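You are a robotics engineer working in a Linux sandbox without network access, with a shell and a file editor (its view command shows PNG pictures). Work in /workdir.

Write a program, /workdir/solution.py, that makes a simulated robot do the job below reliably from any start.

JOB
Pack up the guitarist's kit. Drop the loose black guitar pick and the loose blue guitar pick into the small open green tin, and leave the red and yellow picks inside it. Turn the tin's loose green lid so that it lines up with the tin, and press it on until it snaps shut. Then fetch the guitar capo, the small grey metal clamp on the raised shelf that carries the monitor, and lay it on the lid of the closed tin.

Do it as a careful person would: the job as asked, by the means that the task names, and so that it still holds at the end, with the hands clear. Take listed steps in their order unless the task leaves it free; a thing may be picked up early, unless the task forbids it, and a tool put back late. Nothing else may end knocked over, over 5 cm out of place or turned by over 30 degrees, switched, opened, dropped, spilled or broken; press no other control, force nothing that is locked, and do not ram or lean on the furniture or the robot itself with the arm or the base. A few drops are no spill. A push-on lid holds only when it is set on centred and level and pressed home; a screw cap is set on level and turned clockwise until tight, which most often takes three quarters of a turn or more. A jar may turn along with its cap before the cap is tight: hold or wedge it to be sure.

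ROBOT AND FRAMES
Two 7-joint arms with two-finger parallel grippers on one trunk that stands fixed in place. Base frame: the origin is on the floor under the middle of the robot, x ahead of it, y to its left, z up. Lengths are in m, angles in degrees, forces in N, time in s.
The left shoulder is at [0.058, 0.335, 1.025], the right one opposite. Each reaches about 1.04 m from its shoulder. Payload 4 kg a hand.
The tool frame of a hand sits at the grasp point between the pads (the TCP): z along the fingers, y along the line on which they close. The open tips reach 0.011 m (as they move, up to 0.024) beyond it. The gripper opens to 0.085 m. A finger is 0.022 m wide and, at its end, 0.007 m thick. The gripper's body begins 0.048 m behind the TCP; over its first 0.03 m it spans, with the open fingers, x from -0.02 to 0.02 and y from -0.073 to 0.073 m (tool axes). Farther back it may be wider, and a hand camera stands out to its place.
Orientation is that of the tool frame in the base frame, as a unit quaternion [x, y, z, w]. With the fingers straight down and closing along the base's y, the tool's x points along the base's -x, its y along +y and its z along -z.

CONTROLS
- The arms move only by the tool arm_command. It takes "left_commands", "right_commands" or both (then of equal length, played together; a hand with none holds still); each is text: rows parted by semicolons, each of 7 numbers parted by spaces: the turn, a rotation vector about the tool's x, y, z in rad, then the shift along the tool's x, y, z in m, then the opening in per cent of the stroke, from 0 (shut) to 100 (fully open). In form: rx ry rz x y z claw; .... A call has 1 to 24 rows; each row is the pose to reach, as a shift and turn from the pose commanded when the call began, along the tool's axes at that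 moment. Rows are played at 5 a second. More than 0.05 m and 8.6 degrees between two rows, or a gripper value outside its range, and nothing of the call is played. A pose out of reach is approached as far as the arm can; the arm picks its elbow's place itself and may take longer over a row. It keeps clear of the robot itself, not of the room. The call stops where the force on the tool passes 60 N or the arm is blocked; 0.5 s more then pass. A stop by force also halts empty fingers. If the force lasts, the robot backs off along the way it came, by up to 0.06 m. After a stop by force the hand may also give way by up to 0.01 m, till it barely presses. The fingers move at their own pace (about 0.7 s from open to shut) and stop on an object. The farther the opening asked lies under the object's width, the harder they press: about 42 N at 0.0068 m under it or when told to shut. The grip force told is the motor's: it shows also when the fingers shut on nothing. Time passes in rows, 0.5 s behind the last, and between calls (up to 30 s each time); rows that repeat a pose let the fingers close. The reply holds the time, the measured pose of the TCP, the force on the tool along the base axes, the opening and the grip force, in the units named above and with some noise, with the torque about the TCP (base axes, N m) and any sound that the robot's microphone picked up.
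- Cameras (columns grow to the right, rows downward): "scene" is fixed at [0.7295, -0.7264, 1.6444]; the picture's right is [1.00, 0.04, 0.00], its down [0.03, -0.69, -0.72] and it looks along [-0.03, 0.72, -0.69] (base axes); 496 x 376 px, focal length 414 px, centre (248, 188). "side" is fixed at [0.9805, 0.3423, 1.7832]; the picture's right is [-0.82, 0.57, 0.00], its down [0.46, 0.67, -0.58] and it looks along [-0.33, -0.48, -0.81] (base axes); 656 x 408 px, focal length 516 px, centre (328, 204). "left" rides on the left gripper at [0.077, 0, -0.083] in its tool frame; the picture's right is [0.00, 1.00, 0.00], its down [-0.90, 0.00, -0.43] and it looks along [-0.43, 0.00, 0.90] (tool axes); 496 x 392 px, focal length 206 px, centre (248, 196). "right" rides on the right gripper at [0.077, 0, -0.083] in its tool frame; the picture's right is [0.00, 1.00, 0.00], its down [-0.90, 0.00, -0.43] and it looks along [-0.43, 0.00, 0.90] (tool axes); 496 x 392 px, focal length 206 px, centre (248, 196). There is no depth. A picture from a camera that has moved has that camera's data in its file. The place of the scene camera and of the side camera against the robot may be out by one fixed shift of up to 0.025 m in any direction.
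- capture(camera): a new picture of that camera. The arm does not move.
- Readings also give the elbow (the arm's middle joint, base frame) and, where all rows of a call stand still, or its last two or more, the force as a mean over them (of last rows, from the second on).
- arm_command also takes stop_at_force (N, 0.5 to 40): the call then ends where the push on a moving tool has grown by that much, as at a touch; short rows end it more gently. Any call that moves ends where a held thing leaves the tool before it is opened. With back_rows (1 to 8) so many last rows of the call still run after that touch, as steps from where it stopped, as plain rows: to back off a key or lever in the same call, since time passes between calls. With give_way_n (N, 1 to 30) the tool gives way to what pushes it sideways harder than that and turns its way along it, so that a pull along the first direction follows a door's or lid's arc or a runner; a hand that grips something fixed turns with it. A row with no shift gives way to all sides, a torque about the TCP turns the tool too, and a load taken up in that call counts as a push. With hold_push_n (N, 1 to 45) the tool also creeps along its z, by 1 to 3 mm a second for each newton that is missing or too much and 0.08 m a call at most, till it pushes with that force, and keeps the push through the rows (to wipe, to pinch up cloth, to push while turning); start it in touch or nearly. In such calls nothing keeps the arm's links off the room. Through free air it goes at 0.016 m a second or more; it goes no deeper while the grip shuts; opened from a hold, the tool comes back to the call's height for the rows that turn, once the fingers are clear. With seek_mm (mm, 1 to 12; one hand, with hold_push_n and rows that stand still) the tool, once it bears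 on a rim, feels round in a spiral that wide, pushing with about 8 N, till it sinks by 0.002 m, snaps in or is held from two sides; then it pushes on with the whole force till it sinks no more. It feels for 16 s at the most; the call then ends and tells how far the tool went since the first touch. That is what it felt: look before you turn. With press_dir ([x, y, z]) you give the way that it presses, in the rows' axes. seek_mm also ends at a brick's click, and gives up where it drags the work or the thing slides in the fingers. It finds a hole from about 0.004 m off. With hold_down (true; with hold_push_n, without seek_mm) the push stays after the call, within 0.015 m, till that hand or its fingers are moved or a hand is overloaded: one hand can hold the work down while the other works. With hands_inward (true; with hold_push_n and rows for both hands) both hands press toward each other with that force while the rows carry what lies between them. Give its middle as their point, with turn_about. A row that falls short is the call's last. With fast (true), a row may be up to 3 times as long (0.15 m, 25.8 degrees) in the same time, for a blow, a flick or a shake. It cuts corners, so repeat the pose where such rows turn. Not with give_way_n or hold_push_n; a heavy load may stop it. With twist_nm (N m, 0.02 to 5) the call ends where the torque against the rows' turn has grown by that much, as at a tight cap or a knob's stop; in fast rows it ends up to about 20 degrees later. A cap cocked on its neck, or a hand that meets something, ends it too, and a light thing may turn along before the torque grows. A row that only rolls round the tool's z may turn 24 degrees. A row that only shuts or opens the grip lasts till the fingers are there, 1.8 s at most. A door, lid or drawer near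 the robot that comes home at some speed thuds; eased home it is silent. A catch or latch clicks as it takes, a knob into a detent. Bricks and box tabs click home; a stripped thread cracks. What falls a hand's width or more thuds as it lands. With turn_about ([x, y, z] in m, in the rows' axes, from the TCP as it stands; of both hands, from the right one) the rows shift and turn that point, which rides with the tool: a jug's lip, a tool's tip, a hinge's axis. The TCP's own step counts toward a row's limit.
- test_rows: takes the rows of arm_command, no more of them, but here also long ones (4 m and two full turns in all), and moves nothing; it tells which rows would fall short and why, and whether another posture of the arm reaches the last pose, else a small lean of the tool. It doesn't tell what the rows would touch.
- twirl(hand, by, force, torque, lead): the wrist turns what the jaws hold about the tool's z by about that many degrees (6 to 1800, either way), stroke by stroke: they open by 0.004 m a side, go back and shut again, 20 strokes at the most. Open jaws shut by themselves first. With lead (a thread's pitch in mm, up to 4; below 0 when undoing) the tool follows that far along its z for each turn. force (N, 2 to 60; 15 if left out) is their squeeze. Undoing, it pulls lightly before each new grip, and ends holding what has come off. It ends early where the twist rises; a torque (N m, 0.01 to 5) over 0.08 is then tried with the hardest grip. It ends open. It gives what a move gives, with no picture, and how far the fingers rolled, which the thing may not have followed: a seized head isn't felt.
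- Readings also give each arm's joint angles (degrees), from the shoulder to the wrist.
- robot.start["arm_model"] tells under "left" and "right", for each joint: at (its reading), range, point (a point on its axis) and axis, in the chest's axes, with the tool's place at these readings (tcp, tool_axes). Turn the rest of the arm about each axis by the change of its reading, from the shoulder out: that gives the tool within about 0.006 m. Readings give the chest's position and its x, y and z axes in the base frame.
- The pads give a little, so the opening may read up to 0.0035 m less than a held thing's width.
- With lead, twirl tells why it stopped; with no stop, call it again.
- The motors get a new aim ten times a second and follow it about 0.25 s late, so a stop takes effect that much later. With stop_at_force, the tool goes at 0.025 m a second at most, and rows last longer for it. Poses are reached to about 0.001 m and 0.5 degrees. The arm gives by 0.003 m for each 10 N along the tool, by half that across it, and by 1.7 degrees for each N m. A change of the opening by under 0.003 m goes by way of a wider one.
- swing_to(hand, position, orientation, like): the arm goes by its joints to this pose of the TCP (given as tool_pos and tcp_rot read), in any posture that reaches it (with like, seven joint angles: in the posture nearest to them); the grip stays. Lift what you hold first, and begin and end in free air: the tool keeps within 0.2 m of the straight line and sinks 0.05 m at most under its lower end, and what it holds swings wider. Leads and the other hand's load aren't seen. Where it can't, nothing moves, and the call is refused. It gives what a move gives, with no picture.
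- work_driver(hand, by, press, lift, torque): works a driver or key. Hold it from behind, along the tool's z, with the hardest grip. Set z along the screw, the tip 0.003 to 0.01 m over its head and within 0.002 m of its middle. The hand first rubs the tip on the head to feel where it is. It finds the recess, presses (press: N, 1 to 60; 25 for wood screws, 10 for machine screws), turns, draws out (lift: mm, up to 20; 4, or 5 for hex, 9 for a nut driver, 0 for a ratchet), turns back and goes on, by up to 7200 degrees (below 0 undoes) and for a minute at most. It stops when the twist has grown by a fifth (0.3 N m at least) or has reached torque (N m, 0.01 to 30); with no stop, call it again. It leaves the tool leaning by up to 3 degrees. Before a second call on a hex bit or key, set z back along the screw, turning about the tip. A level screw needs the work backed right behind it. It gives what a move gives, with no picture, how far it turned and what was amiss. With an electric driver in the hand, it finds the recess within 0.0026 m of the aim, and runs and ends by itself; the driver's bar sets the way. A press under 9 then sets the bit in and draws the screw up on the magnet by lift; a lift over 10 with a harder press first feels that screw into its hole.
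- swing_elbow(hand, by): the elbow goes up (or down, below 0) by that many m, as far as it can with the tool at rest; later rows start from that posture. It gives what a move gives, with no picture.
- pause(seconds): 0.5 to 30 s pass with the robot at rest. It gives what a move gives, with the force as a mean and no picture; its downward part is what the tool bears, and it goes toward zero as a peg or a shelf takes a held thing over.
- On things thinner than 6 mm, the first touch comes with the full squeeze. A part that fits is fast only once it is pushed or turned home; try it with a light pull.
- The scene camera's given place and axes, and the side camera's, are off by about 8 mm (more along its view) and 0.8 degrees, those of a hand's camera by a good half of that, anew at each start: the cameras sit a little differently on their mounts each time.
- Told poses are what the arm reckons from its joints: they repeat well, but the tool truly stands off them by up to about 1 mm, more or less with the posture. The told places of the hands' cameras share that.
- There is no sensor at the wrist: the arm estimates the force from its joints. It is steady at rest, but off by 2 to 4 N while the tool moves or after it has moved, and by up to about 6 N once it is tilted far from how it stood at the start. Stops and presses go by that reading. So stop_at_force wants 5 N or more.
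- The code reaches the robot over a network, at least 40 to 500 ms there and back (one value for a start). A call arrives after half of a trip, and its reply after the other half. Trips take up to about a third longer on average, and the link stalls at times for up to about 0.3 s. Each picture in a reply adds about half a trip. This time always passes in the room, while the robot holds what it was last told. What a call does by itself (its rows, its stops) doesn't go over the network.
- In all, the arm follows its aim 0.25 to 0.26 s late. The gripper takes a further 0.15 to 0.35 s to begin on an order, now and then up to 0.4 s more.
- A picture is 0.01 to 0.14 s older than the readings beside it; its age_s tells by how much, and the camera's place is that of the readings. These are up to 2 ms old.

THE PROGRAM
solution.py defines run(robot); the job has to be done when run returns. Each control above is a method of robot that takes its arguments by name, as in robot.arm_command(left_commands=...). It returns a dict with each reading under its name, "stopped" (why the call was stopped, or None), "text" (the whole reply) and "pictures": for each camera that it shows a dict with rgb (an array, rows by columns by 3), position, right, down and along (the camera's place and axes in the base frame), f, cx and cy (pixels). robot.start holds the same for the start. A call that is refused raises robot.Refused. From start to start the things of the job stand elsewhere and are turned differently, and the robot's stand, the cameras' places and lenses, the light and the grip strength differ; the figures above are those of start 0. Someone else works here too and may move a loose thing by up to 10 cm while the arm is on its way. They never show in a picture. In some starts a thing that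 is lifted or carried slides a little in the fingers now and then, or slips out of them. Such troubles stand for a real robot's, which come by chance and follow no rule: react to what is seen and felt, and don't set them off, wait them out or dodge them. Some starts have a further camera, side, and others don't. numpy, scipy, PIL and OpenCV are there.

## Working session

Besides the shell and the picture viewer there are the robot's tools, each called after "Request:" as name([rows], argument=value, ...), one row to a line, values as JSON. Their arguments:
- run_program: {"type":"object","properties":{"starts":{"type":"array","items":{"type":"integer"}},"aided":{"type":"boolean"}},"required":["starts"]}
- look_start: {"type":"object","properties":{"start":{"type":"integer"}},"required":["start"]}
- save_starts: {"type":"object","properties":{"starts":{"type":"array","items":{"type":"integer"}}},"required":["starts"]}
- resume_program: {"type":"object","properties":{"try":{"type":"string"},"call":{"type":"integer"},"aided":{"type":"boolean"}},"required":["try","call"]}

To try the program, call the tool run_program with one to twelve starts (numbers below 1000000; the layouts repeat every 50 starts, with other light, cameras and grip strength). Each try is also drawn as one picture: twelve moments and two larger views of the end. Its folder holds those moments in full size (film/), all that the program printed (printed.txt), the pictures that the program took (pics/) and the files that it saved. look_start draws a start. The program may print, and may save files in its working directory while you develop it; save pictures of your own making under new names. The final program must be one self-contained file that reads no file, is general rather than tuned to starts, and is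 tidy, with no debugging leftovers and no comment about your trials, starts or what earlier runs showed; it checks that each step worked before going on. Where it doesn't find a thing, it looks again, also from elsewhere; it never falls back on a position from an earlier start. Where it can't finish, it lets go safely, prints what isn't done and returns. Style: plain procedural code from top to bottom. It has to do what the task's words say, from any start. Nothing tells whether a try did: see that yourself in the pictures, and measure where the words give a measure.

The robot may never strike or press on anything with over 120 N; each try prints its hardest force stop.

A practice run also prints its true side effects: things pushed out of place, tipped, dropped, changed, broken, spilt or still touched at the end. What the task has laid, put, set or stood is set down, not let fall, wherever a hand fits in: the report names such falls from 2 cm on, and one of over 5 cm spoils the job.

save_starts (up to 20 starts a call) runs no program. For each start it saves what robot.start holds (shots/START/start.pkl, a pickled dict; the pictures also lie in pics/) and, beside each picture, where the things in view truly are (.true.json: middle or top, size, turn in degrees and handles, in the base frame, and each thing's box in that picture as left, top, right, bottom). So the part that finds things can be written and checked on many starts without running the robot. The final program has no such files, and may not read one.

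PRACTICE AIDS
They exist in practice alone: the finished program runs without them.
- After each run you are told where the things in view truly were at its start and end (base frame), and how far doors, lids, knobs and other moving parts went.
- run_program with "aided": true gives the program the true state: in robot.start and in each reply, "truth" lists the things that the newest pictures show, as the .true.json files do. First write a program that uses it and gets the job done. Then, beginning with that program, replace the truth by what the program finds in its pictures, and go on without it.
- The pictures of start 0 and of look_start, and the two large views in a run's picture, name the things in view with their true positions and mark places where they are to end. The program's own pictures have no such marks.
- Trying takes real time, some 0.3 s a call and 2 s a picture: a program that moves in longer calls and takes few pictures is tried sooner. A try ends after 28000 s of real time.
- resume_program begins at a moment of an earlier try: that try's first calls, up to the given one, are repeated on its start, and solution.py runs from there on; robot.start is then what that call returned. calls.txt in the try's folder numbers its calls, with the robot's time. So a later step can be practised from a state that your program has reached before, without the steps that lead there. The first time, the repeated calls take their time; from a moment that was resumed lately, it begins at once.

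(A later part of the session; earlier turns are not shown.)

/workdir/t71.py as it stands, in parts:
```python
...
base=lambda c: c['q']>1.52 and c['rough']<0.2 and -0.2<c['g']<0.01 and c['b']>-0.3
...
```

```bash
cd /workdir; cat > t73.py <<'EOF'
from t71 import *
keys=('up','q','rough','lever','bright','leverblue','g','b')
new=lambda c: base(c) and c['lever']<0.123 and c['bright']>0 and (c['leverblue']<=0.15 or c['bright']>0.5 and c['rough']<0.07 and 0.1<c['b'] and c['g']<-0.03)
for d,i in [('111_start6', 15), ('111_start6', 16), ('111_start6', 17),('111_start22', 33),('111_start22', 23),('111_start22', 40), ('111_start3', 16),('111_start19', 17)]:
    cs=[c for c in R if (c['d'],c['i'])==(d,i) and new(c)]
    print(d,i,cs[0]['truth'] and (cs[0]['truth']['centre'],cs[0]['truth']['yaw']))
    for c in sorted(cs,key=lambda c:-c['q']-0.1*c['up'])[:3]: print('   ',c['label'],c['place'],{k:round(c[k],2) for k in keys})
EOF
python3 t73.py
```

```text
111_start6 15 ([0.753, -0.285, 0.84], -99.0)
    near [  0.7937  -0.2906   0.836  350.75  ] {'up': 1, 'q': 1.91, 'rough': 0.02, 'lever': 0.09, 'bright': 1.11, 'leverblue': 0.39, 'g': -0.07, 'b': 0.3}
    pos [  0.756  -0.284   0.836 168.75 ] {'up': 0, 'q': 1.98, 'rough': 0.02, 'lever': 0.1, 'bright': 1.1, 'leverblue': 0.23, 'g': -0.07, 'b': 0.31}
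    flipped [  0.7564  -0.2797   0.836  171.5   ] {'up': 1, 'q': 1.86, 'rough': 0.02, 'lever': 0.04, 'bright': 1.1, 'leverblue': 0.22, 'g': -0.07, 'b': 0.3}
111_start6 16 ([0.753, -0.285, 0.84], -99.0)
    near [  0.7926  -0.2957   0.836  350.    ] {'up': 1, 'q': 1.89, 'rough': 0.03, 'lever': 0.08, 'bright': 0.66, 'leverblue': 0.42, 'g': -0.1, 'b': 0.27}
    pos [  0.7521  -0.2822   0.845  170.125 ] {'up': 0, 'q': 1.94, 'rough': 0.04, 'lever': 0.03, 'bright': 0.66, 'leverblue': -0.01, 'g': -0.09, 'b': 0.27}
    near [  0.7917  -0.291    0.845  351.    ] {'up': 1, 'q': 1.81, 'rough': 0.03, 'lever': 0.02, 'bright': 0.65, 'leverblue': 0.28, 'g': -0.1, 'b': 0.28}
111_start6 17 ([0.753, -0.285, 0.84], -99.0)
    flipped [  0.753   -0.2862   0.845  170.    ] {'up': 1, 'q': 1.9, 'rough': 0.04, 'lever': 0.08, 'bright': 0.87, 'leverblue': 0.24, 'g': -0.09, 'b': 0.3}
    pos [  0.752  -0.289   0.845 170.375] {'up': 0, 'q': 1.91, 'rough': 0.05, 'lever': 0.04, 'bright': 0.88, 'leverblue': 0.24, 'g': -0.08, 'b': 0.3}
    flipped [  0.7552  -0.2816   0.836  171.25  ] {'up': 1, 'q': 1.78, 'rough': 0.03, 'lever': 0.1, 'bright': 0.88, 'leverblue': 0.24, 'g': -0.09, 'b': 0.3}
111_start22 33 ([0.695, -0.268, 0.834], -132.0)
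    near [  0.7108  -0.2699   0.836  129.1875] {'up': 1, 'q': 1.81, 'rough': 0.05, 'lever': 0.05, 'bright': 0.07, 'leverblue': -0.02, 'g': -0.08, 'b': 0.04}
111_start22 23 ([0.695, -0.268, 0.834], -132.0)
    flipped [  0.7029  -0.2646   0.836  138.1875] {'up': 1, 'q': 1.72, 'rough': 0.02, 'lever': 0.12, 'bright': 1.02, 'leverblue': 0.05, 'g': -0.06, 'b': 0.34}
    flipped [  0.7024  -0.2648   0.836  138.4375] {'up': 1, 'q': 1.7, 'rough': 0.02, 'lever': 0.12, 'bright': 1.01, 'leverblue': 0.08, 'g': -0.06, 'b': 0.34}
    pos [  0.6976  -0.2685   0.845  138.75  ] {'up': 0, 'q': 1.75, 'rough': 0.02, 'lever': 0.03, 'bright': 1.01, 'leverblue': 0.13, 'g': -0.06, 'b': 0.34}
111_start22 40 ([0.695, -0.268, 0.834], -132.0)
    near [  0.7106  -0.2558   0.845  133.0625] {'up': 1, 'q': 1.68, 'rough': 0.18, 'lever': 0.07, 'bright': 0.23, 'leverblue': -0.01, 'g': -0.09, 'b': -0.05}
    near [  0.6989  -0.2618   0.845  122.1875] {'up': 0, 'q': 1.55, 'rough': 0.14, 'lever': 0.12, 'bright': 0.25, 'leverblue': 0.02, 'g': -0.08, 'b': -0.07}
111_start3 16 ([0.844, -0.361, 0.831], 84.0)
    near [  0.8221  -0.3612   0.836  175.    ] {'up': 1, 'q': 1.61, 'rough': 0.11, 'lever': 0.09, 'bright': 0.11, 'leverblue': 0.11, 'g': -0.13, 'b': -0.1}
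111_start19 17 ([0.61, -0.254, 0.83], 87.0)
    neg [  0.7425  -0.18     0.836  271.    ] {'up': 0, 'q': 1.67, 'rough': 0.05, 'lever': 0.1, 'bright': 0.11, 'leverblue': 0.03, 'g': -0.14, 'b': -0.3}
```

```bash
cd /workdir && ls && cat build.sh && wc -l motion.py seeing.py job.py && grep -n 'just_keys' seeing.py
```

```text
__pycache__
aid.py
build.sh
c70.pkl
cal.pkl
cal2.pkl
cams.pkl
capo_stats.pkl
core.py
data.py
dbg.py
desk_stats.pkl
e1.py
e10.py
e11.py
e13.py
e14.py
e15.py
e16.py
e17.py
e18.py
e19.py
e2.py
e20.py
e21.py
e22.py
e23.py
e24.py
e25.py
e26.py
e27.py
e28.py
e29.py
e3.py
e30.py
e31.py
e32.py
e33.py
e34.py
e35.py
e4.py
e5.py
e6.py
e7.py
e8.py
e9.py
ev.py
ev.sh
exp.sh
fake.py
fakevision.py
job.py
job_024.py
job_049.py
job_056.py
job_064.py
job_071.py
job_072.py
job_079.py
job_080.py
job_088.py
job_091.py
job_100.py
job_108.py
job_aided.py
jobs69.pkl
lib0.py
lib1.py
lib2.py
log.sh
mont.py
motion.py
motion_024.py
motion_049.py
motion_056.py
motion_064.py
motion_071.py
motion_072.py
motion_079.py
motion_080.py
motion_088.py
motion_091.py
motion_100.py
motion_108.py
motion_aided.py
mounts.pkl
o1.txt
o10.txt
o2.txt
o48.txt
o9.txt
old_solution.py
pics
probe.py
res.sh
rows.pkl
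runs
seeing.py
seeing_024.py
seeing_049.py
seeing_056.py
seeing_064.py
seeing_071.py
seeing_072.py
seeing_079.py
seeing_080.py
seeing_088.py
seeing_091.py
seeing_100.py
seeing_108.py
shelf_stats.pkl
shots
show.py
sm.py
solution.py
solution_final_a.py
solution_final_b.py
solution_final_c.py
solution_final_d.py
solution_final_e.py
start0
t1.py
t10.py
t11.py
t12.py
t13.py
t14.py
t15.py
t16.py
t17.py
t18.py
t19.py
t2.py
t20.py
t21.py
t22.py
t23.py
t24.py
t25.py
t26.py
t27.py
t28.py
t29.py
t3.py
t30.py
t31.py
t32.py
t33.py
t34.py
t35.py
t36.py
t37.py
t38.py
t39.py
t4.py
t40.py
t41.py
t42.py
t43.py
t44.py
t45.py
t46.py
t47.py
t48.py
t49.py
t5.py
t50.py
t51.py
t52.py
t53.py
t54.py
t55.py
t56.py
t57.py
t58.py
t59.py
t6.py
t60.py
t61.py
t62.py
t63.py
t64.py
t65.py
t66.py
t67.py
t68.py
t69.py
t7.py
t70.py
t71.py
t72.py
t73.py
t8.py
t9.py
tab.py
tab2.py
tab3.py
tj.sh
tr.sh
trace.txt
truth.py
v
#!/bin/sh
cd /workdir
if [ "$1" = final ]; then cat motion.py seeing.py job.py | grep -v '#DEBUG$' | sed 's/#FINAL //' > solution.py
else cat motion.py fake.py seeing.py job.py > solution.py; fi
python3 -m py_compile solution.py && wc -l solution.py
  402 motion.py
  360 seeing.py
  865 job.py
 1627 total
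350:            just_keys = on_keys(place, 0.01) and (grey[0] < dim or np.median(on_lever[:, 2]) > 0.15)
352:            if quality > least and smooth and -0.2 < grey[1] < 0.01 and grey[2] > -0.3 and not just_keys:
```

```bash
cd /workdir && cat seeing.py
```

```text
# ---------------------------------------------------------------- pictures

def make_view(picture, tool, gap):
    """A picture as brightness, greenness and blueness, with its camera in the frame of the tool."""
    red, green, blue = np.log(picture['rgb'].astype(np.float32) + 8).transpose(2, 0, 1)
    axes = np.column_stack([picture['right'], picture['down'], picture['along']])
    return {'image': np.dstack([(red + green + blue) / 3, green - red, blue - green]), 'hidden': 0, 'smooth': {},
            'f': picture['f'], 'centre': np.array([picture['cx'], picture['cy']]) - 0.5, 'tool': tool, 'gap': gap,
            'eye': tool[1].T @ (np.array(picture['position']) - tool[0]), 'axes': tool[1].T @ axes}


def project(view, points):
    """Pixels of points given in the tool frame."""
    rel = (points - view['eye']) @ view['axes']
    return view['centre'] + view['f'] * rel[..., :2] / np.maximum(rel[..., 2:], 0.001)


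def to_pixels(view, points, places):
    """Pixels of a thing's points (along it, to its left and maybe up) for each of several places."""
    x, y, z, heading = (column.reshape(-1, *[1] * (points.ndim - 1)) for column in np.transpose(places))
    cos, sin = np.cos(np.radians(heading)), np.sin(np.radians(heading))
    along, left, up = points[..., 0], points[..., 1], points[..., 2:].sum(axis=-1)
    world = np.stack([x + cos * along - sin * left, y + sin * along + cos * left, z + up], axis=-1)
    return project(view, (world - view['tool'][0]) @ view['tool'][1])


def sample(view, pixels, blur):
    """The smoothed picture at these pixels; NaN where it shows nothing."""
    if blur not in view['smooth']:
        view['smooth'][blur] = cv2.GaussianBlur(view['image'], (0, 0), blur) + view['hidden']
    flat = np.clip(pixels, -9, 9999).reshape(len(pixels), -1, 2).astype(np.float32)
    values = cv2.remap(view['smooth'][blur], flat, None, cv2.INTER_LINEAR, borderValue=(np.nan,) * 3)
    return values.reshape(*pixels.shape[:-1], 3)


def hide(view, pixels):
    """Leaves the area spanned by these pixels out of a view."""
    hull = cv2.convexHull(np.round(pixels).astype(np.int32).reshape(-1, 2))
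    covered = cv2.dilate(cv2.fillConvexPoly(np.zeros(view['image'].shape[:2], np.uint8), hull, 1), np.ones((5, 5)))
    view.update(hidden=view['hidden'] + np.where(covered, np.nan, 0).astype(np.float32)[..., None], smooth={})


def hide_gripper(view):
    tip, half = tip_length(view['gap']), view['gap'] / 2
    pad = [(x, half + out, tip - back) for x in (-0.011, 0.011)
           for out, back in ((0, 0), (0.008, 0), (0.015, 0.009), (0, 0.038), (0.02, 0.038))]
    links = [(x, y, z) for x in (-0.014, 0.02)
             for y, z in ((half + 0.002, tip - 0.036), (half + 0.031, tip - 0.038), (0.074, -0.07), (0.005, -0.09))]
    body = [(x, y, z) for x, z in ((0.02, -0.055), (0.04, -0.08)) for y in (0, 0.04)]
    for part in (pad, links, body):
        for side in (-1, 1):
            hide(view, project(view, np.array(part) * [1, side, 1]))


def pieces(corners, length):
    """Cuts the line through these corners into pieces of about this length."""
    cuts = [np.linspace(a, b, 1 + max(1, round(np.linalg.norm(b - a) / length))) for a, b in zip(corners, corners[1:])]
    return np.concatenate([np.stack([cut[:-1], cut[1:]], axis=1) for cut in cuts])


def edge_steps(view, ends, blur):
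    """Colour on the left minus colour on the right of line pieces, given by their ends in pixels."""
    along = ends[..., 1:, :] - ends[..., :1, :]
    left = along[..., ::-1] * [1, -1] / (np.linalg.norm(along, axis=-1, keepdims=True) + 1e-9) * max(1, blur)
    line = ends[..., :1, :] + along * np.linspace(0.1, 0.9, 5)[:, None]
    return (sample(view, line + left, blur) - sample(view, line - left, blur)).mean(axis=-2)


def any_contrast(steps):
    return np.linalg.norm(steps * [10, 20, 10], axis=-1)


def green_contrast(steps):
    return np.maximum(steps[..., 1], 0) * 30


def box_contrast(steps):
    """Mostly green against the ground; where the metal mirrors the desk, any edge has to do."""
    return green_contrast(steps) + any_contrast(steps) / 3


def edge_score(strengths):
    return np.nan_to_num(np.log1p(strengths ** 2), nan=0.7).mean(axis=-1)


def best_fit(score, middle, spans, steps):
    """The numbers that score best: a grid on the blurred picture, then ever finer ones on the sharp picture."""
    steps = np.array(steps, float)
    counts = np.round(np.array(spans) / steps)
    for blur in (1.6, 0.8, 0.8, 0.8, 0.8, 0.8):
        lines = [mid + step * np.arange(-count, count + 1) for mid, step, count in zip(middle, steps, counts)]
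        grid = np.stack(np.meshgrid(*lines), axis=-1).reshape(-1, len(lines))
        scores = np.concatenate([score(grid[first:first + 2000], blur) for first in range(0, len(grid), 2000)])
        middle, steps, counts = grid[scores.argmax()], steps * 0.5, np.minimum(counts, 2)
    return middle


def pad_edges(gap):
    """The visible edges of the finger pads, in the tool frame."""
    edges = (((10.4, 7, 0.8), (10.4, 1.5, 0.8), 3), ((8, 0, 0.8), (-8, 0, 0.8), 8), ((-10.4, 0, 4), (-10.4, 0, 34), 8),
             ((10.4, 7.7, 3), (10.4, 7.7, 34), 11), ((10.4, 2.2, 3), (10.4, 2.2, 34), 11))
    millimetres = np.concatenate([pieces(np.array([a, b]), length) for a, b, length in edges])
    one = millimetres * [0.001, 0.001, -0.001] + [0, gap / 2, tip_length(gap)]
    return np.concatenate([one, one * [1, -1, 1]])


def fit_mount(views):
    """Shift and roll of a hand's camera on its mount, from where the finger pads appear."""
    def score(mounts, blur):
        total = 0
        for view in views:
            pixels = project(view, pad_edges(view['gap']) - mounts[:, None, None, :3]) - view['centre']
            pixels += np.radians(mounts[:, 3, None, None, None]) * pixels[..., ::-1] * [1, -1]
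            total += edge_score(np.linalg.norm(8 * edge_steps(view, view['centre'] + pixels, blur), axis=-1))
        return total
    rough = best_fit(score, np.zeros(4), (0.016, 0.016, 0.018, 0), (0.0012, 0.0012, 0.002, 1))
    return best_fit(score, rough, (0.002, 0.002, 0.003, 1.6), (0.001, 0.001, 0.0015, 0.8))


def fit_cast(views):
    """The colour cast of a hand's camera, from the wood of the desk."""
    colours = np.concatenate([from_above(view, DESK, ((0.52, 0.9), (-0.05, 0.32)))[1] for view in views])
    return np.float32([0, *(np.nanmedian(colours[..., 1:], axis=(0, 1)) - WOOD)])


def corrected(view, mount, cast):
    """The view as a camera without these faults would give it, with the gripper left out."""
    turn = Rotation.from_rotvec([0, 0, np.radians(mount[3])]).as_matrix()
    view = dict(view, eye=view['eye'] + mount[:3], axes=view['axes'] @ turn, image=view['image'] - cast)
    hide_gripper(view)
    return view


# ---------------------------------------------------------------- finding things

def rectangle(size):
    return pieces(np.array([(1, 1), (-1, 1), (-1, -1), (1, -1), (1, 1)]) * size[:2] / 2, 0.008)


def pick_outline():
    arcs = (((0.0096, 0), 0.0031, (-66, 0, 66)),
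            ((-0.0088, 0.0072), 0.0039, (66, 123, 180)),
            ((-0.0088, -0.0072), 0.0039, (180, 237, 294)))
    corners = [middle + 1.06 * radius * unit(angle)[:2] for middle, radius, angles in arcs for angle in angles]
    return pieces(np.array(corners + corners[:1]), 0.006)


def capo_outline(upright):
    """Edges of the capo's bar, frame and blocks. Overturned, it shows its whole frame and lies aslant on a block."""
    lines = [([(-7, 33), (-7, -31), (-3, -35.5), (3, -35.5), (7, -31), (7, 33), (5, 35.5), (-5, 35.5), (-7, 33)],
              0 if upright else -16)]
    if upright:
        lines += [([(9, -36.5), (22, -36.5), (31, -32), (36, -23)], -6), ([(12, -28), (24, -27)], -6),
                  ([(37, 28), (41, 0)], -6), ([(27, 28), (31, 0)], -6),
                  ([(25, 29), (39, 29), (39, 44), (25, 44), (25, 29)], 2),
                  ([(20, -18), (36, -18), (36, -2), (20, -2), (20, -18)], 7)]
    else:
        lines += [([(9, -36.5), (22, -36.5), (31, -32), (36, -23), (41, 0), (36, 28)], -8),
                  ([(12, -28), (22, -28), (27, -22), (31, 0), (27, 28)], -8), ([(23, 29), (23, 44), (35, 44)], -8)]
    edges = np.concatenate([pieces(np.array([(*corner, up) for corner in corners]) / 1000, 0.012)
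                            for corners, up in lines])
    if not upright:
        aslant = Rotation.from_euler('y', 21, degrees=True).as_matrix()
        edges = (edges + [0, 0, BAR[2]]) * [1, -1, -1] @ aslant + 0.003 * UP
    return edges - [CAPO_MIDDLE, 0, 0]


def silhouette(view, outline, height, places):
    """An upright thing's outline in pixels: its top edge, or its foot where a wall shows."""
    top, foot = to_pixels(view, outline, places), to_pixels(view, outline, places - np.array([0, 0, height, 0]))
    along, down = top[..., 1, :] - top[..., 0, :], foot[..., 0, :] - top[..., 0, :]
    return np.where((along[..., 0] * down[..., 1] > along[..., 1] * down[..., 0])[..., None, None], foot, top)


def fit_outline(view, outline, height, contrast, guess, spans, steps):
    """The place near the guess where the outline lies best on edges, and the colour steps along it."""
    def steps_at(places, blur):
        return edge_steps(view, silhouette(view, outline, height, places), blur)
    place = best_fit(lambda places, blur: edge_score(contrast(steps_at(places, blur))), guess, spans, steps)
    return place, steps_at(place[None], 1.6)[0]


def from_above(view, z, area):
    """The view on a level plane: grid points (x, y) over the area and their colours."""
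    points = np.stack(np.meshgrid(np.arange(*area[0], CELL), np.arange(*area[1], CELL), indexing='ij'), axis=-1)
    return points, sample(view, to_pixels(view, points, [[0, 0, z, 0]])[0], 0.8)


def blurred(values, reach):
    """Local mean of a map over what is known of it."""
    weight = cv2.GaussianBlur(np.isfinite(values).astype(np.float32), (0, 0), reach / CELL)
    return cv2.GaussianBlur(np.nan_to_num(values).astype(np.float32), (0, 0), reach / CELL) / np.maximum(weight, 0.2)


def peaks(points, strength, least, spacing, count):
    """What a grid holds at the highest local maxima of a map."""
    strength = np.nan_to_num(strength).astype(np.float32)
    top = (strength >= cv2.dilate(strength, np.ones((round(2 * spacing / CELL) + 1,) * 2))) & (strength > least)
    return points[top][np.argsort(-strength[top])[:count]]


def colours_at(view, points, place):
    """The colours of those points of a thing that can be seen."""
    colours = sample(view, to_pixels(view, points, place[None]), 0.8).reshape(-1, 3)
    return colours[np.isfinite(colours[:, 0])]


def sharp_edges(view, outline, place):
    return any_contrast(edge_steps(view, to_pixels(view, outline, place[None]), 0.8))[0]


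def find_picks(view, z, area, least):
    """The black and blue picks that a view shows at this height, as (quality, name, place)."""
    outline, found = pick_outline(), []
    points, colours = from_above(view, z, area)
    spots = (blurred(colours, 0.003) - blurred(colours, 0.011)) * np.isfinite(colours)
    dark, bluish = -spots[..., 0], spots[..., 1] + spots[..., 2]
    for seed in [seed for cue in (dark, bluish) for seed in peaks(points, cue, 0.08, 0.009, 40)]:
        place, steps = fit_outline(view, outline, 0, any_contrast, [*seed, z, 0],
                                   (0.006, 0.006, 0, 60), (0.002, 0.002, 1, 12))
        if np.mean(any_contrast(steps) > 0.7) < 0.7:
            continue
        # The outline nearly repeats every third of a turn about its centroid.
        thirds = [place + [*(0.0026 * (unit(place[3] + turn) - unit(place[3]))), turn] for turn in (0, 120, -120)]
        fits = [fit_outline(view, outline, 0, any_contrast, guess, (0.002, 0.002, 0, 8), (0.001, 0.001, 1, 4))
                for guess in thirds]
        place, steps = max(fits, key=lambda fit: edge_score(sharp_edges(view, outline, fit[0])))
        inner, outer = (colours_at(view, np.multiply.outer(scales, outline), place)
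                        for scales in ((0.2, 0.45, 0.7), (1.5, 1.7)))
        if np.isnan(steps).mean() > 0.15 or min(len(inner), len(outer)) < 10 or not area[0][0] < place[0] < area[0][1]:
            continue
        colour, ground = np.median(inner, axis=0), np.median(outer, axis=0)
        unevenness = np.percentile(any_contrast(inner - colour), 80) + np.median(any_contrast(outer - ground))
        quality = np.nanpercentile(any_contrast(steps), 15) / (unevenness + 0.3)
        if colour[1] > 0.15 or (colour[0] > ground[0] and colour[2] > 0):
            found.append((quality, 'blue', place))
        elif colour[1] > -0.35 and colour[2] > -0.55 and colour[0] < ground[0] + 0.1:
            found.append((quality, 'black', place))
    return [pick for pick in found if pick[0] > least]


def fit_box(view, name, guess, spans, steps, least_seen, slope=(0, 0), enough=1):
    """The green box near a guess, as a list of one (quality, name, place) or of none."""
    outline = rectangle(SIZES[name])
    outline = np.dstack([outline, outline @ slope])
    # The closed tin's wall may look like the desk, which leaves the edge of its top to go by.
    for height in (SIZES[name][2], 0) if name == 'closed tin' else (SIZES[name][2],):
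        place, edges = fit_outline(view, outline, height, box_contrast, guess, spans, steps)
        seen = np.isfinite(edges[:, 1]).mean()
        good, green = (box_contrast(edges) > 1.3).mean(), (green_contrast(edges) > 1.3).mean()
        if seen > least_seen and good > min(0.84 * seen, enough) and green > 0.55 * seen:
            return [(good, name, place)]
    return []


def plausible(boxes, vivid_points):
    """Those boxes that stand clear of keys and furniture, and show the red or yellow pick only if they are the tin."""
    return [(quality, name, place) for quality, name, place in boxes
            if all(outside(place, *thing) > 0.02 for thing in furniture() + state['keyboard'])
            and (name == 'tin') == (outside(vivid_points, place, TIN) < (-0.006 if name == 'tin' else -0.018)).any()]


def find_boxes(view):
    """The open tin, told by its red and yellow picks, and the lid or the closed tin."""
    points, colours = from_above(view, DESK + 0.012, np.add(WORK_AREA, (-0.06, 0.02)))
    shown = np.isfinite(colours[..., 1])
    if shown.mean() < 0.01:
        return []
    vivid = shown & (blurred(np.maximum(-colours[..., 1], -colours[..., 2]), 0.003) > 0.55)
    green = shown & (blurred(colours[..., 1], 0.002) > np.percentile(colours[shown, 1], 35) + 0.13)
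    seeds = list(peaks(points, blurred(green | vivid, 0.018), 0.45, 0.03, 6))
    may_lean = state['cover'] == 'lid' and state['lid_handled']
    if may_lean and 'tin' in state['places']:
        off_tin = outside(points, state['places']['tin'], TIN) > 0.004
        beside = peaks(points, blurred(green & off_tin, 0.018), 0.45, 0.03, 6)
        seeds += [seed for seed in beside if all(apart(seed, other) > 0.01 for other in seeds)]
    found = []
    for seed in seeds:
        name = 'tin' if vivid[np.linalg.norm(points - seed, axis=-1) < 0.038].any() else state['cover']
        box = fit_box(view, name, [*seed, DESK + SIZES[name][2], 0], (0.024, 0.024, 0, 90), (0.003, 0.003, 1, 5), 0.65)
        box = plausible(box, points[vivid])
        if may_lean and (not box or name == 'lid' and on_tin(box[0][2])):
            box = [fit for z, slope in LID_RESTS
                   for fit in fit_box(view, 'lid', [*seed, DESK + z, 0],
                                      (0.032, 0.032, 0, 90), (0.004, 0.004, 1, 6), 0.65, slope)]
            box = plausible(box, points[vivid])
            box = [fit for fit in box if (fit[2][2] > DESK + 0.01) == on_tin(fit[2])] or box
        found += box
    return found


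def key_patches(view):
    """The points (x, y) of each large bluish and busy patch on the desk."""
    points, colours = from_above(view, KEYS, WORK_AREA)
    busy = blurred(abs(colours[..., 0] - blurred(colours[..., 0], 0.004)), 0.008) > 0.13
    keys = busy & (blurred(colours[..., 2], 0.004) > -0.05) & (blurred(colours[..., 1], 0.004) < 0.04)
    count, labels = cv2.connectedComponents(cv2.morphologyEx(keys.astype(np.uint8), cv2.MORPH_OPEN, np.ones((21, 21))))
    patches = [points[labels == label] for label in range(1, count)]
    return [patch for patch in patches if len(patch) * CELL ** 2 > 0.006]


def find_keyboard(views):
    """The keyboard, of which the left end shows, as a list of one (place, size) or of none."""
    patches = [patch for view in views for patch in key_patches(view)]
    if not patches:
        return []
    patch = max(patches, key=len)
    (near, _), (far, left) = patch.min(axis=0), patch.max(axis=0)
    return [(np.array([(near + far) / 2, left - KEYBOARD_LENGTH / 2, KEYS, 0]), (far - near, KEYBOARD_LENGTH))]


def outline_guesses(view, outline, plain, z, area):
    """Places where an outline lies on edges and the plain points lie on none, out of a whole area and all headings."""
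    points, colours = from_above(view, z, area)
    slope_x, slope_y = np.gradient(cv2.GaussianBlur(colours, (0, 0), 0.7), axis=(0, 1))
    edges = [np.log1p(np.minimum(any_contrast(2 * (slope_y * x - slope_x * y)), 3) ** 2)
             for x, y, _ in map(unit, range(0, 180, 10))]
    edges = [np.pad(cv2.GaussianBlur(np.nan_to_num(edge, nan=0.7).astype(np.float32), (0, 0), 0.8), 45)
             for edge in edges]
    rows, columns = points.shape[:2]
    totals = np.zeros((72, rows, columns), np.float32)
    for turn, total in enumerate(totals):
        axes = level_axes(5 * turn)
        terms = [((a + b) / 2, np.degrees(np.arctan2(*(b - a)[::-1])), 1) for a, b in outline[..., :2] @ axes]
        for point, direction, weight in terms + [(point, 5 * turn, -1) for point in plain @ axes]:
            row, column = np.round(point / CELL).astype(int) + 45
            total += weight * edges[round(direction / 10) % 18][row:row + rows, column:column + columns]
    places = np.dstack([points, np.full((rows, columns), z), 5 * totals.argmax(axis=0)])
    return peaks(places, totals.max(axis=0), 0.85 * len(outline), 0.008, 16)


def find_capo(view, z, area, least=1.52):
    """The capo with its bar's top at this height. Its heading is from bar to frame; a fifth number is 1 if upright."""
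    bar = np.array([(across - CAPO_MIDDLE, along)
                    for across in (-0.003, 0, 0.003) for along in np.linspace(-0.028, 0.028, 29)])
    dim, found = np.median(view['image'][..., 0]) - 0.6, []
    for upright in (True,) if z > SHELF else (True, False):
        outline = capo_outline(upright)
        lever = np.linspace((0.0165, 0, -0.006), (0.0125, 0.028, -0.006), 15) * (1 if upright else [1, -1, -1.2])
        for guess in outline_guesses(view, outline, bar[29:58:2], z, area):
            place, _ = fit_outline(view, outline, 0, any_contrast, guess, (0.004, 0.004, 0, 4), (0.002, 0.002, 1, 2))
            colours, on_lever = colours_at(view, bar, place), colours_at(view, lever, place)
            if len(colours) < 40 or len(on_lever) < 4:
                continue
            grey = np.median(colours, axis=0)
            smooth = (np.percentile(abs(np.diff(colours[:, 0])), 80) < 0.2
                      and abs(np.diff(on_lever[:, 0])).mean() < 0.123)
            just_keys = on_keys(place, 0.01) and (grey[0] < dim or np.median(on_lever[:, 2]) > 0.15)
            quality = edge_score(np.minimum(sharp_edges(view, outline, place), 3))
            if quality > least and smooth and -0.2 < grey[1] < 0.01 and grey[2] > -0.3 and not just_keys:
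                found.append((quality + 0.1 * upright, 'capo', np.append(place, upright)))
    return found


def best(found, name):
    """The place of the surest sighting of a thing, or None."""
    sightings = [sighting for sighting in found if sighting[1] == name]
    return max(sightings, key=lambda sighting: sighting[0])[2] if sightings else None
```

```bash
cd /workdir && cat motion.py
```

```text
"""Packs the guitarist's kit: two picks into the tin, the lid pressed on, the capo laid on top."""
import contextlib
import functools
import itertools

import cv2
import numpy as np
from scipy.spatial.transform import Rotation

# A thing's place is [x, y, z of its top, heading of its long axis]; metres and degrees.
DESK, SHELF = 0.82, 0.975
TIN = np.array([0.082, 0.062, 0.020])
LID = np.array([0.086, 0.066, 0.008])
BAR = np.array([0.070, 0.015, 0.016])
PICK_HEIGHT, TIN_FLOOR, CLOSED_TOP = 0.0012, DESK + 0.004, DESK + 0.022
CAPO_MIDDLE, CAPO_WIDTH = 0.0195, 0.048
SIZES = {'tin': TIN, 'lid': LID, 'closed tin': np.array([0.086, 0.066, 0.022]),
         'black': (0.024, 0.02), 'blue': (0.024, 0.02)}
KEYS, KEYBOARD_LENGTH = DESK + 0.009, 0.44
# Areas in which things are looked for (ranges of x and y), and the grid on which they are mapped.
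WORK_AREA = ((0.502, 0.92), (-0.35, 0.55))
WHOLE_DESK = ((0.502, 0.96), (-0.55, 0.55))
SHELF_AREA = ((0.93, 1.10), (-0.55, 0.05))
CELL = 0.0015
# The desk's wood in white light: greenness and blueness.
WOOD = (-0.146, -0.276)
# Ways to pinch a pick by its rim: turn from its axis, width, middle (toward the tip, to the left), best lean.
PINCHES = ((0, 0.0254, 0, 0, 17), (66.3, 0.021, -0.00615, -0.00115, 42), (-66.3, 0.021, -0.00615, 0.00115, 42))
# Tall furniture (place, length and width), with y counted from the keyboard's left end:
# the rack with the shelf, its cheek, the drawer unit and its knob.
FURNITURE = (((1.125, 0, SHELF, 0), (0.40, 2.0)), ((0.99, 0.529, SHELF, 0), (0.20, 0.04)),
             ((0.962, 0.792, 0.982, 0), (0.40, 0.50)), ((0.762, 0.67, 0.92, 0), (0.05, 0.10)))
# Sidesteps (x, y) by which a way is led round the furniture.
SIDESTEPS = ((0, -0.04), (-0.04, 0), (0, -0.08), (-0.07, -0.07), (0, -0.14), (-0.14, 0), (-0.14, -0.14))
# Poses from which the desk is seen (x, y, heading, lean); the first six cover all of it.
LOOKOUTS = ((0.47, 0.27, 0, 25), (0.58, 0.27, 0, 25), (0.68, 0.25, 0, 30),
            (0.47, -0.03, 0, 25), (0.58, -0.03, 0, 25), (0.68, -0.03, 0, 30),
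            (0.50, 0.40, -20, 30), (0.52, 0.12, -30, 20), (0.68, 0.12, -15, 35), (0.52, -0.18, 25, 30),
            (0.70, -0.22, 15, 35), (0.72, -0.34, -10, 35), (0.56, -0.38, 0, 25))
LOOKOUT_HEIGHT = DESK + 0.135
SHELF_LOOKOUTS = ((0.84, -0.30), (0.87, -0.16), (0.88, -0.38))
# How far a tin that is out of reach is pulled nearer for each degree that it is turned.
PULL = 0.0015
# The x up to which the open hand gets round a fallen capo without meeting the rack.
BEFORE_RACK = 0.862
# The leans at which an overturned capo is gripped and let go again.
TURNING_OVER = (58, -55)
# How a lid that was let go may rest (height, slopes along and across it): beside the tin, on its rim, or leaning on it.
LID_RESTS = ((0.008, (0, 0)), (0.027, (0, 0)),
             (0.028, (0.14, 0)), (0.028, (-0.14, 0)), (0.028, (0, 0.16)), (0.028, (0, -0.16)),
             (0.021, (0.26, 0)), (0.021, (-0.26, 0)), (0.021, (0, 0.33)), (0.021, (0, -0.33)))
# The way of the lid's low corner from the tin's: mm along both walls, mm up, and how far the lid is tipped.
HOOKING = ((-5, 14, 0), (-5, 10, 0.35), (-5, 6, 0.7), (-5, 2, 1), (-5, -2, 1), (-5, -5, 1), (-5, -5, 1),
           (-2, -5, 1), (1, -5, 1), (3.5, -5, 1),
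           (3.7, -5, 0.8), (3.9, -5, 0.6), (4.1, -4.8, 0.4), (4.3, -4.5, 0.2), (4.5, -4.2, 0), (4.5, -4.2, 0))
# How far the lid is tipped along and across: where there is room, enough for one that has drooped in the fingers.
TIPPING, LEAST_TIPPING = (11, 7), (5.5, 7)

SHOULDER = {'left': np.array([0.058, 0.335, 1.025]), 'right': np.array([0.058, -0.335, 1.025])}
WRIST_REACH = 0.712
# Joint angles of an arm with its elbow up and nothing twisted.
EASY_POSTURE = [0, 5, 0, 100, 0, 68, 0]
FULL_GAP = 0.085
UP = np.array([0.0, 0.0, 1.0])

state = {}


# ---------------------------------------------------------------- geometry

def unit(az):
    return np.array([np.cos(np.radians(az)), np.sin(np.radians(az)), 0.0])


def wrap(angle, period=360):
    return (angle + period / 2) % period - period / 2


def apart(a, b):
    return np.hypot(a[0] - b[0], a[1] - b[1])


def at_height(place, z):
    return np.array([place[0], place[1], z])


def heading_to(start, end):
    return np.degrees(np.arctan2(end[1] - start[1], end[0] - start[0]))


def bearing(hand, pos):
    return heading_to(SHOULDER[hand], pos)


def frame(az, lean, roll=0):
    """Tool axes with the fingers leaning toward heading az and the camera on top; roll lifts the left jaw."""
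    lean, roll = np.radians([lean, roll])
    y = unit(az - 90) * np.cos(roll) - UP * np.sin(roll)
    z = unit(az) * np.sin(lean) + np.cross(unit(az), y) * np.cos(lean)
    return np.column_stack([np.cross(y, z), y, z])


def tip_length(gap):
    """How far the fingertips stand out beyond the TCP; they move on an arc."""
    return np.sqrt(0.0572 ** 2 - (gap / 2 - 0.005) ** 2) - 0.0329


def toe(az, lean, gap):
    """From the TCP to the middle between the two lowest corners of the fingertips."""
    return frame(az, lean) @ [-0.011, 0, tip_length(gap)]


def in_reach(hand, pos, az, lean, roll=0):
    wrist = pos - 0.31 * frame(az, lean, roll)[:, 2]
    return np.linalg.norm(wrist - SHOULDER[hand]) < WRIST_REACH and abs(wrap(az - bearing(hand, pos))) < 140


@functools.lru_cache
def hand_points(gap):
    """Points on the outside of fingers, gripper, camera and wrist, in the tool frame."""
    points = []
    for back, outs, half in ((0, (0, 0.008), 0.011), (0.008, (0, 0.008), 0.011), (0.017, (0, 0.015), 0.0135),
                             (0.028, (0, 0.018), 0.0135), (0.039, (0, 0.014, 0.028), 0.02),
                             (0.052, (0, 0.016, 0.033), 0.02)):
        points += [(x, side * (gap / 2 + out), tip_length(gap) - back)
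                   for x in (-half, 0, half) for out in outs for side in (-1, 1)]
    points += [(x, y, z) for x in (-0.02, 0.02) for y in np.linspace(-0.07, 0.07, 7) for z in (-0.05, -0.07)]
    points += [(x, y, z) for x, z in ((0.07, -0.075), (0.096, -0.072), (0.108, -0.095)) for y in (-0.022, 0, 0.022)]
    points += [(0.08, y, z) for y in (-0.045, 0, 0.045) for z in (-0.14, -0.18)]
    points += [0.047 * unit(a) - back * UP for a in range(0, 360, 45) for back in np.arange(0.09, 0.34, 0.03)]
    return np.array(points)


def clearance(pos, az, lean, gap, boxes):
    """Least distance between the hand and upright boxes; negative inside one."""
    points = pos + hand_points(gap) @ frame(az, lean).T
    least = 1.0
    for place, size in boxes:
        rel = points - place[:3]
        out = np.column_stack([abs(rel @ unit(place[3])) - size[0] / 2,
                               abs(rel @ unit(place[3] + 90)) - size[1] / 2, rel[:, 2]])
        least = min(least, (np.linalg.norm(np.maximum(out, 0), axis=1) + np.minimum(out.max(axis=1), 0)).min())
    return least


def furniture():
    """The furniture, placed by the keyboard; until that is seen, as near as it can stand."""
    end = max((place[1] + size[1] / 2 for place, size in state['keyboard']), default=-0.16)
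    return [(np.add(place, [0, end, 0, 0]), size) for place, size in FURNITURE]


def reachable(hand, pos, az, lean, above=0):
    """Whether the open hand gets to this pose, and to the one so far above it, clear of the furniture."""
    return all(in_reach(hand, each, az, lean) and clearance(each, az, lean, FULL_GAP, furniture()) > 0.006
               for each in (pos + above * UP, pos))


def crowding(pos, az, lean, gap, but):
    """Cost of coming near the furniture or any known thing except the one named."""
    things = [(place, SIZES[name]) for name, place in state['places'].items() if name != but] + state['keyboard']
    return (max(0, 0.004 - clearance(pos, az, lean, gap, things)) * 1000
            + max(0, 0.02 - clearance(pos, az, lean, gap, furniture())) * 200)


def outside(points, place, size):
    """How far points (x, y) lie outside a thing's footprint; negative inside."""
    rel = np.asarray(points)[..., :2] - place[:2]
    return np.maximum(abs(rel @ unit(place[3])[:2]) - size[0] / 2, abs(rel @ unit(place[3] + 90)[:2]) - size[1] / 2)


def level_axes(heading):
    return np.array([unit(heading)[:2], unit(heading + 90)[:2]])


def rim(place, size):
    """Points (x, y) round a box's footprint."""
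    return place[:2] + rectangle(size)[:, 0] @ level_axes(place[3])


def overlap(place, size, other, other_size):
    """How far one thing's outline reaches into another's footprint; negative if they are apart."""
    return -outside(rim(place, size), other, other_size).min()


def on_tin(lid):
    """Whether a lid at this place must lie or lean on the tin."""
    tin = state['places'].get('tin')
    return tin is not None and (overlap(lid, LID, tin, TIN) > 0.005 or apart(lid, tin) < 0.03)


def desk_grid(z):
    return [np.array([x, y, z]) for x in np.arange(0.54, 0.85, 0.03) for y in np.arange(-0.32, 0.42, 0.03)]


def on_keys(point, margin):
    return any(outside(point, *box) < margin for box in state['keyboard'])


def free_desk(point):
    """Whether a thing let go over this point would lie on the desk, beside the keyboard and off the furniture."""
    return (point[0] > WORK_AREA[0][0] + 0.015 and not on_keys(point, 0.03)
            and all(outside(point, *box) > 0.095 for box in furniture()))


def facing(place, az):
    """The direction of a thing's long axis that is nearest to az."""
    return az + wrap(place[3] - az, 180)


def around(place, reach):
    return (place[0] - reach, place[0] + reach), (place[1] - reach, place[1] + reach)


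# ---------------------------------------------------------------- arms

def read(hand, what):
    return np.array(state['reply'][f'{hand}_{what}'])


def tcp(hand):
    return read(hand, 'tool_pos') - state[hand]['too_high'] * UP


def tool_pose(hand):
    return tcp(hand), Rotation.from_quat(read(hand, 'tcp_rot')).as_matrix()


def adopt(hand, pos, axes):
    """Takes this as the pose that the hand was last told."""
    az = np.degrees(np.arctan2(axes[0, 1], -axes[1, 1]))
    lean, roll = np.degrees(np.arcsin([axes[:, 2] @ unit(az), -axes[2, 1]]))
    state[hand].update(pos=pos, axes=axes, lean=lean, roll=roll, az=bearing(hand, pos) + wrap(az - bearing(hand, pos)))


def play(hand, poses, **options):
    """Leads a hand through poses (position, axes); tells whether it got to the last one."""
    arm = state[hand]
    for first in range(0, len(poses), 24):
        part = poses[first:first + 24]
        rows = [[*Rotation.from_matrix(arm['axes'].T @ axes).as_rotvec(), *(arm['axes'].T @ (pos - arm['pos'])),
                 min(100, arm['gap'] / 0.000851)] for pos, axes in part]
        text = ';'.join(' '.join(f'{value:.5f}' for value in row) for row in rows)
        state['reply'] = state['robot'].arm_command(**{f'{hand}_commands': text}, **options)
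        trace(hand, part[-1], options)#DEBUG
        state['snapped'] |= 'snap' in state['reply']['text']
        pos, axes = tool_pose(hand)
        astray = np.linalg.norm(pos - part[-1][0]) > 0.012 or np.linalg.norm(axes - part[-1][1]) > 0.1
        if state['reply']['stopped'] or astray or 'hold_push_n' in options:
            if astray and not state['reply']['stopped']: say('ASTRAY')#DEBUG
            adopt(hand, pos, axes)
            return False
        adopt(hand, *part[-1])
    return True


def steps_along(corners, step):
    """Poses (x, y, z, heading, lean, roll) at short steps from each corner of a way to the next."""
    poses = []
    for start, goal in zip(corners, corners[1:]):
        count = np.ceil(max(0.5, np.linalg.norm((goal - start)[:3]) / step, np.linalg.norm((goal - start)[3:]) / 7.5))
        poses += list(np.linspace(start, goal, int(count) + 1)[1:])
    return poses


def route(start, goal, gap):
    """The corners of a way, straight unless the furniture is in it, and whether it draws very near to that."""
    def room(poses):
        return min(clearance(pose[:3], *pose[3:5], gap, furniture()) for pose in poses)
    ways = [[start, goal]]
    for sidestep in SIDESTEPS:
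        first, last = np.array([start, goal]) + [*sidestep, 0, 0, 0, 0]
        ways += [[start, last, last, goal], [start, first, first, goal], [start, first, first, last, last, goal]]
    enough = min(0.02, room([start, goal]) - 0.002)
    way = next((way for way in ways if room(steps_along(way, 0.01)) > enough), ways[0])
    return way, room(steps_along(way, 0.01)) < min(0.006, room([start]) - 0.001)


def move(hand, pos=None, az=None, lean=None, gap=None, roll=0, step=0.04, hold=0, **options):
    """Goes to a pose, of which what is None stays, and gently where it may touch; tells whether it got there."""
    arm = state[hand]
    start = np.array([*arm['pos'], arm['az'], arm['lean'], arm['roll']])
    goal = np.array([*(arm['pos'] if pos is None else pos), arm['az'] if az is None else az,
                     arm['lean'] if lean is None else lean, roll])
    goal[3] = bearing(hand, goal) + wrap(goal[3] - bearing(hand, goal))
    arm['gap'] = arm['gap'] if gap is None else gap
    way, tight = route(start, goal, arm['gap'])
    if len(way) > 2 or tight: say('ROUTE', [(c - start)[:3] for c in way[1:]], tight)#DEBUG
    if tight:
        options.setdefault('stop_at_force', 8)
    return play(hand, [(pose[:3], frame(*pose[3:])) for pose in steps_along(way, step) + [goal] * hold], **options)


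def aim(hand, pos):
    """The pose to command so that the hand, with its present offset, ends over pos."""
    return pos + at_height(state[hand]['pos'] - tcp(hand), 0)


def rise(hand, by, **options):
    return move(hand, state[hand]['pos'] + by * UP, **options)


def lift_clear(hand, z):
    """Raises an empty hand to at least this height."""
    for _ in range(2):
        if state[hand]['pos'][2] < z - 0.002:
            move(hand, at_height(state[hand]['pos'], z))


def feel_down(hand, pos, **options):
    """Sinks slowly toward pos until it touches; returns how far above pos it ended."""
    move(hand, pos, step=0.003, stop_at_force=5, **options)
    return tcp(hand)[2] - pos[2]


def touch_desk(hand, pos):
    """Feels for the desk, due at pos, and corrects the height that the arm reckons; tells whether the way was free."""
    arm = state[hand]
    error = feel_down(hand, pos - 0.009 * UP) - 0.009
    if abs(arm['too_high'] + error) > 0.0055:
        return error < 0
    arm.update(too_high=arm['too_high'] + error, pos=arm['pos'] - error * UP)
    say('HEIGHT', hand, round(arm['too_high'] * 1000, 1))#DEBUG
    return True


def twist(hand):
    """How far the joints that turn the arm about itself have wound up; the last one may go farther."""
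    return (abs(read(hand, 'joint angles')[::2]) - [0, 0, 0, 55]).max()


def unwind(hand):
    """Swings the arm into an easy posture with the hand staying where it is."""
    arm = state[hand]
    position = arm['pos'] + arm['too_high'] * UP
    with contextlib.suppress(state['robot'].Refused):
        state['reply'] = state['robot'].swing_to(hand=hand, position=position.tolist(), like=EASY_POSTURE,
                                                 orientation=Rotation.from_matrix(arm['axes']).as_quat().tolist())
        say('UNWIND', hand, state['reply']['stopped'], read(hand, 'joint angles'))#DEBUG
        if state['reply']['stopped']:
            adopt(hand, *tool_pose(hand))


def park(hand):
    if not state[hand]['parked']:
        lift_clear(hand, DESK + 0.08)
        move(hand, [0.40, 0.46 if hand == 'left' else -0.46, 1.10], 0, 15)
        state[hand]['parked'] = True
        if twist(hand) > 50:
            unwind(hand)


def travel(hand, pos, az, lean, gap):
    """Brings an empty hand to a pose over the desk, with the other arm out of the way; anew if the arm winds up."""
    park('right' if hand == 'left' else 'left')
    arm = state[hand]
    for again in (False, True):
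        if again:
            park(hand)
        arm['parked'] = False
        if apart(arm['pos'], pos) > 0.03 or abs(wrap(arm['az'] - az)) > 25:
            lift_clear(hand, DESK + 0.07)
            if pos[2] < DESK + 0.07:
                move(hand, at_height(pos, DESK + 0.07), az, lean, gap)
        move(hand, pos, az, lean, gap, hold=1)
        if twist(hand) < 95:
            break


def carry(hand, pos, az, lean, holds, step=0.025):
    """Moves a held thing to a pose, going on after a stop while it is still held; tells whether it got there."""
    for _ in range(4):
        if move(hand, pos, az, lean, step=step, hold=1) or not holds(hand):
            return holds(hand)
    return False


def carry_over_desk(hand, pos, az, lean, holds, avoid):
    """Carries a thing at a level, by a way round the things to avoid where the straight one crosses them."""
    arm = state[hand]
    start, options = arm['pos'], []
    for via in [(start + pos) / 2] + desk_grid(pos[2]):
        way = np.concatenate([np.linspace(start, via, 20), np.linspace(via, pos, 20)])
        lengths = np.linalg.norm(np.diff(way, axis=0), axis=1)
        over = sum(lengths[outside(way[1:], place, size) < 0.025].sum() for place, size in avoid)
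        share = lengths[:19].sum() / max(lengths.sum(), 0.001)
        turn = wrap(arm['az'] - bearing(hand, start)) * (1 - share) + wrap(az - bearing(hand, pos)) * share
        pose = via, bearing(hand, via) + turn, arm['lean'] + share * (lean - arm['lean'])
        if not options or reachable(hand, *pose):
            options.append((lengths.sum() + 8 * over + 0.02 * bool(options), pose))
    detour = min(options, key=lambda option: option[0])
    return (detour is options[0] or carry(hand, *detour[1], holds)) and carry(hand, pos, az, lean, holds)


def stand_off(hand, pos, az, lean, distance):
    """A pose short of this one and facing it, from which the place is seen past a thing held well over the desk."""
    options = []
    for aside in range(-120, 121, 15):
        spot, heading = pos - distance * unit(az + aside), az + 0.4 * aside
        cost = (abs(aside) / 100 + 3 * apart(spot, state[hand]['pos'])
                + 40 * max(0, 0.55 - spot[0]) + 3 * on_keys(spot, 0.03))
        options.append((cost + 5 * (not reachable(hand, spot, heading, lean)), spot, heading))
    return min(options, key=lambda option: option[0])[1:]
```

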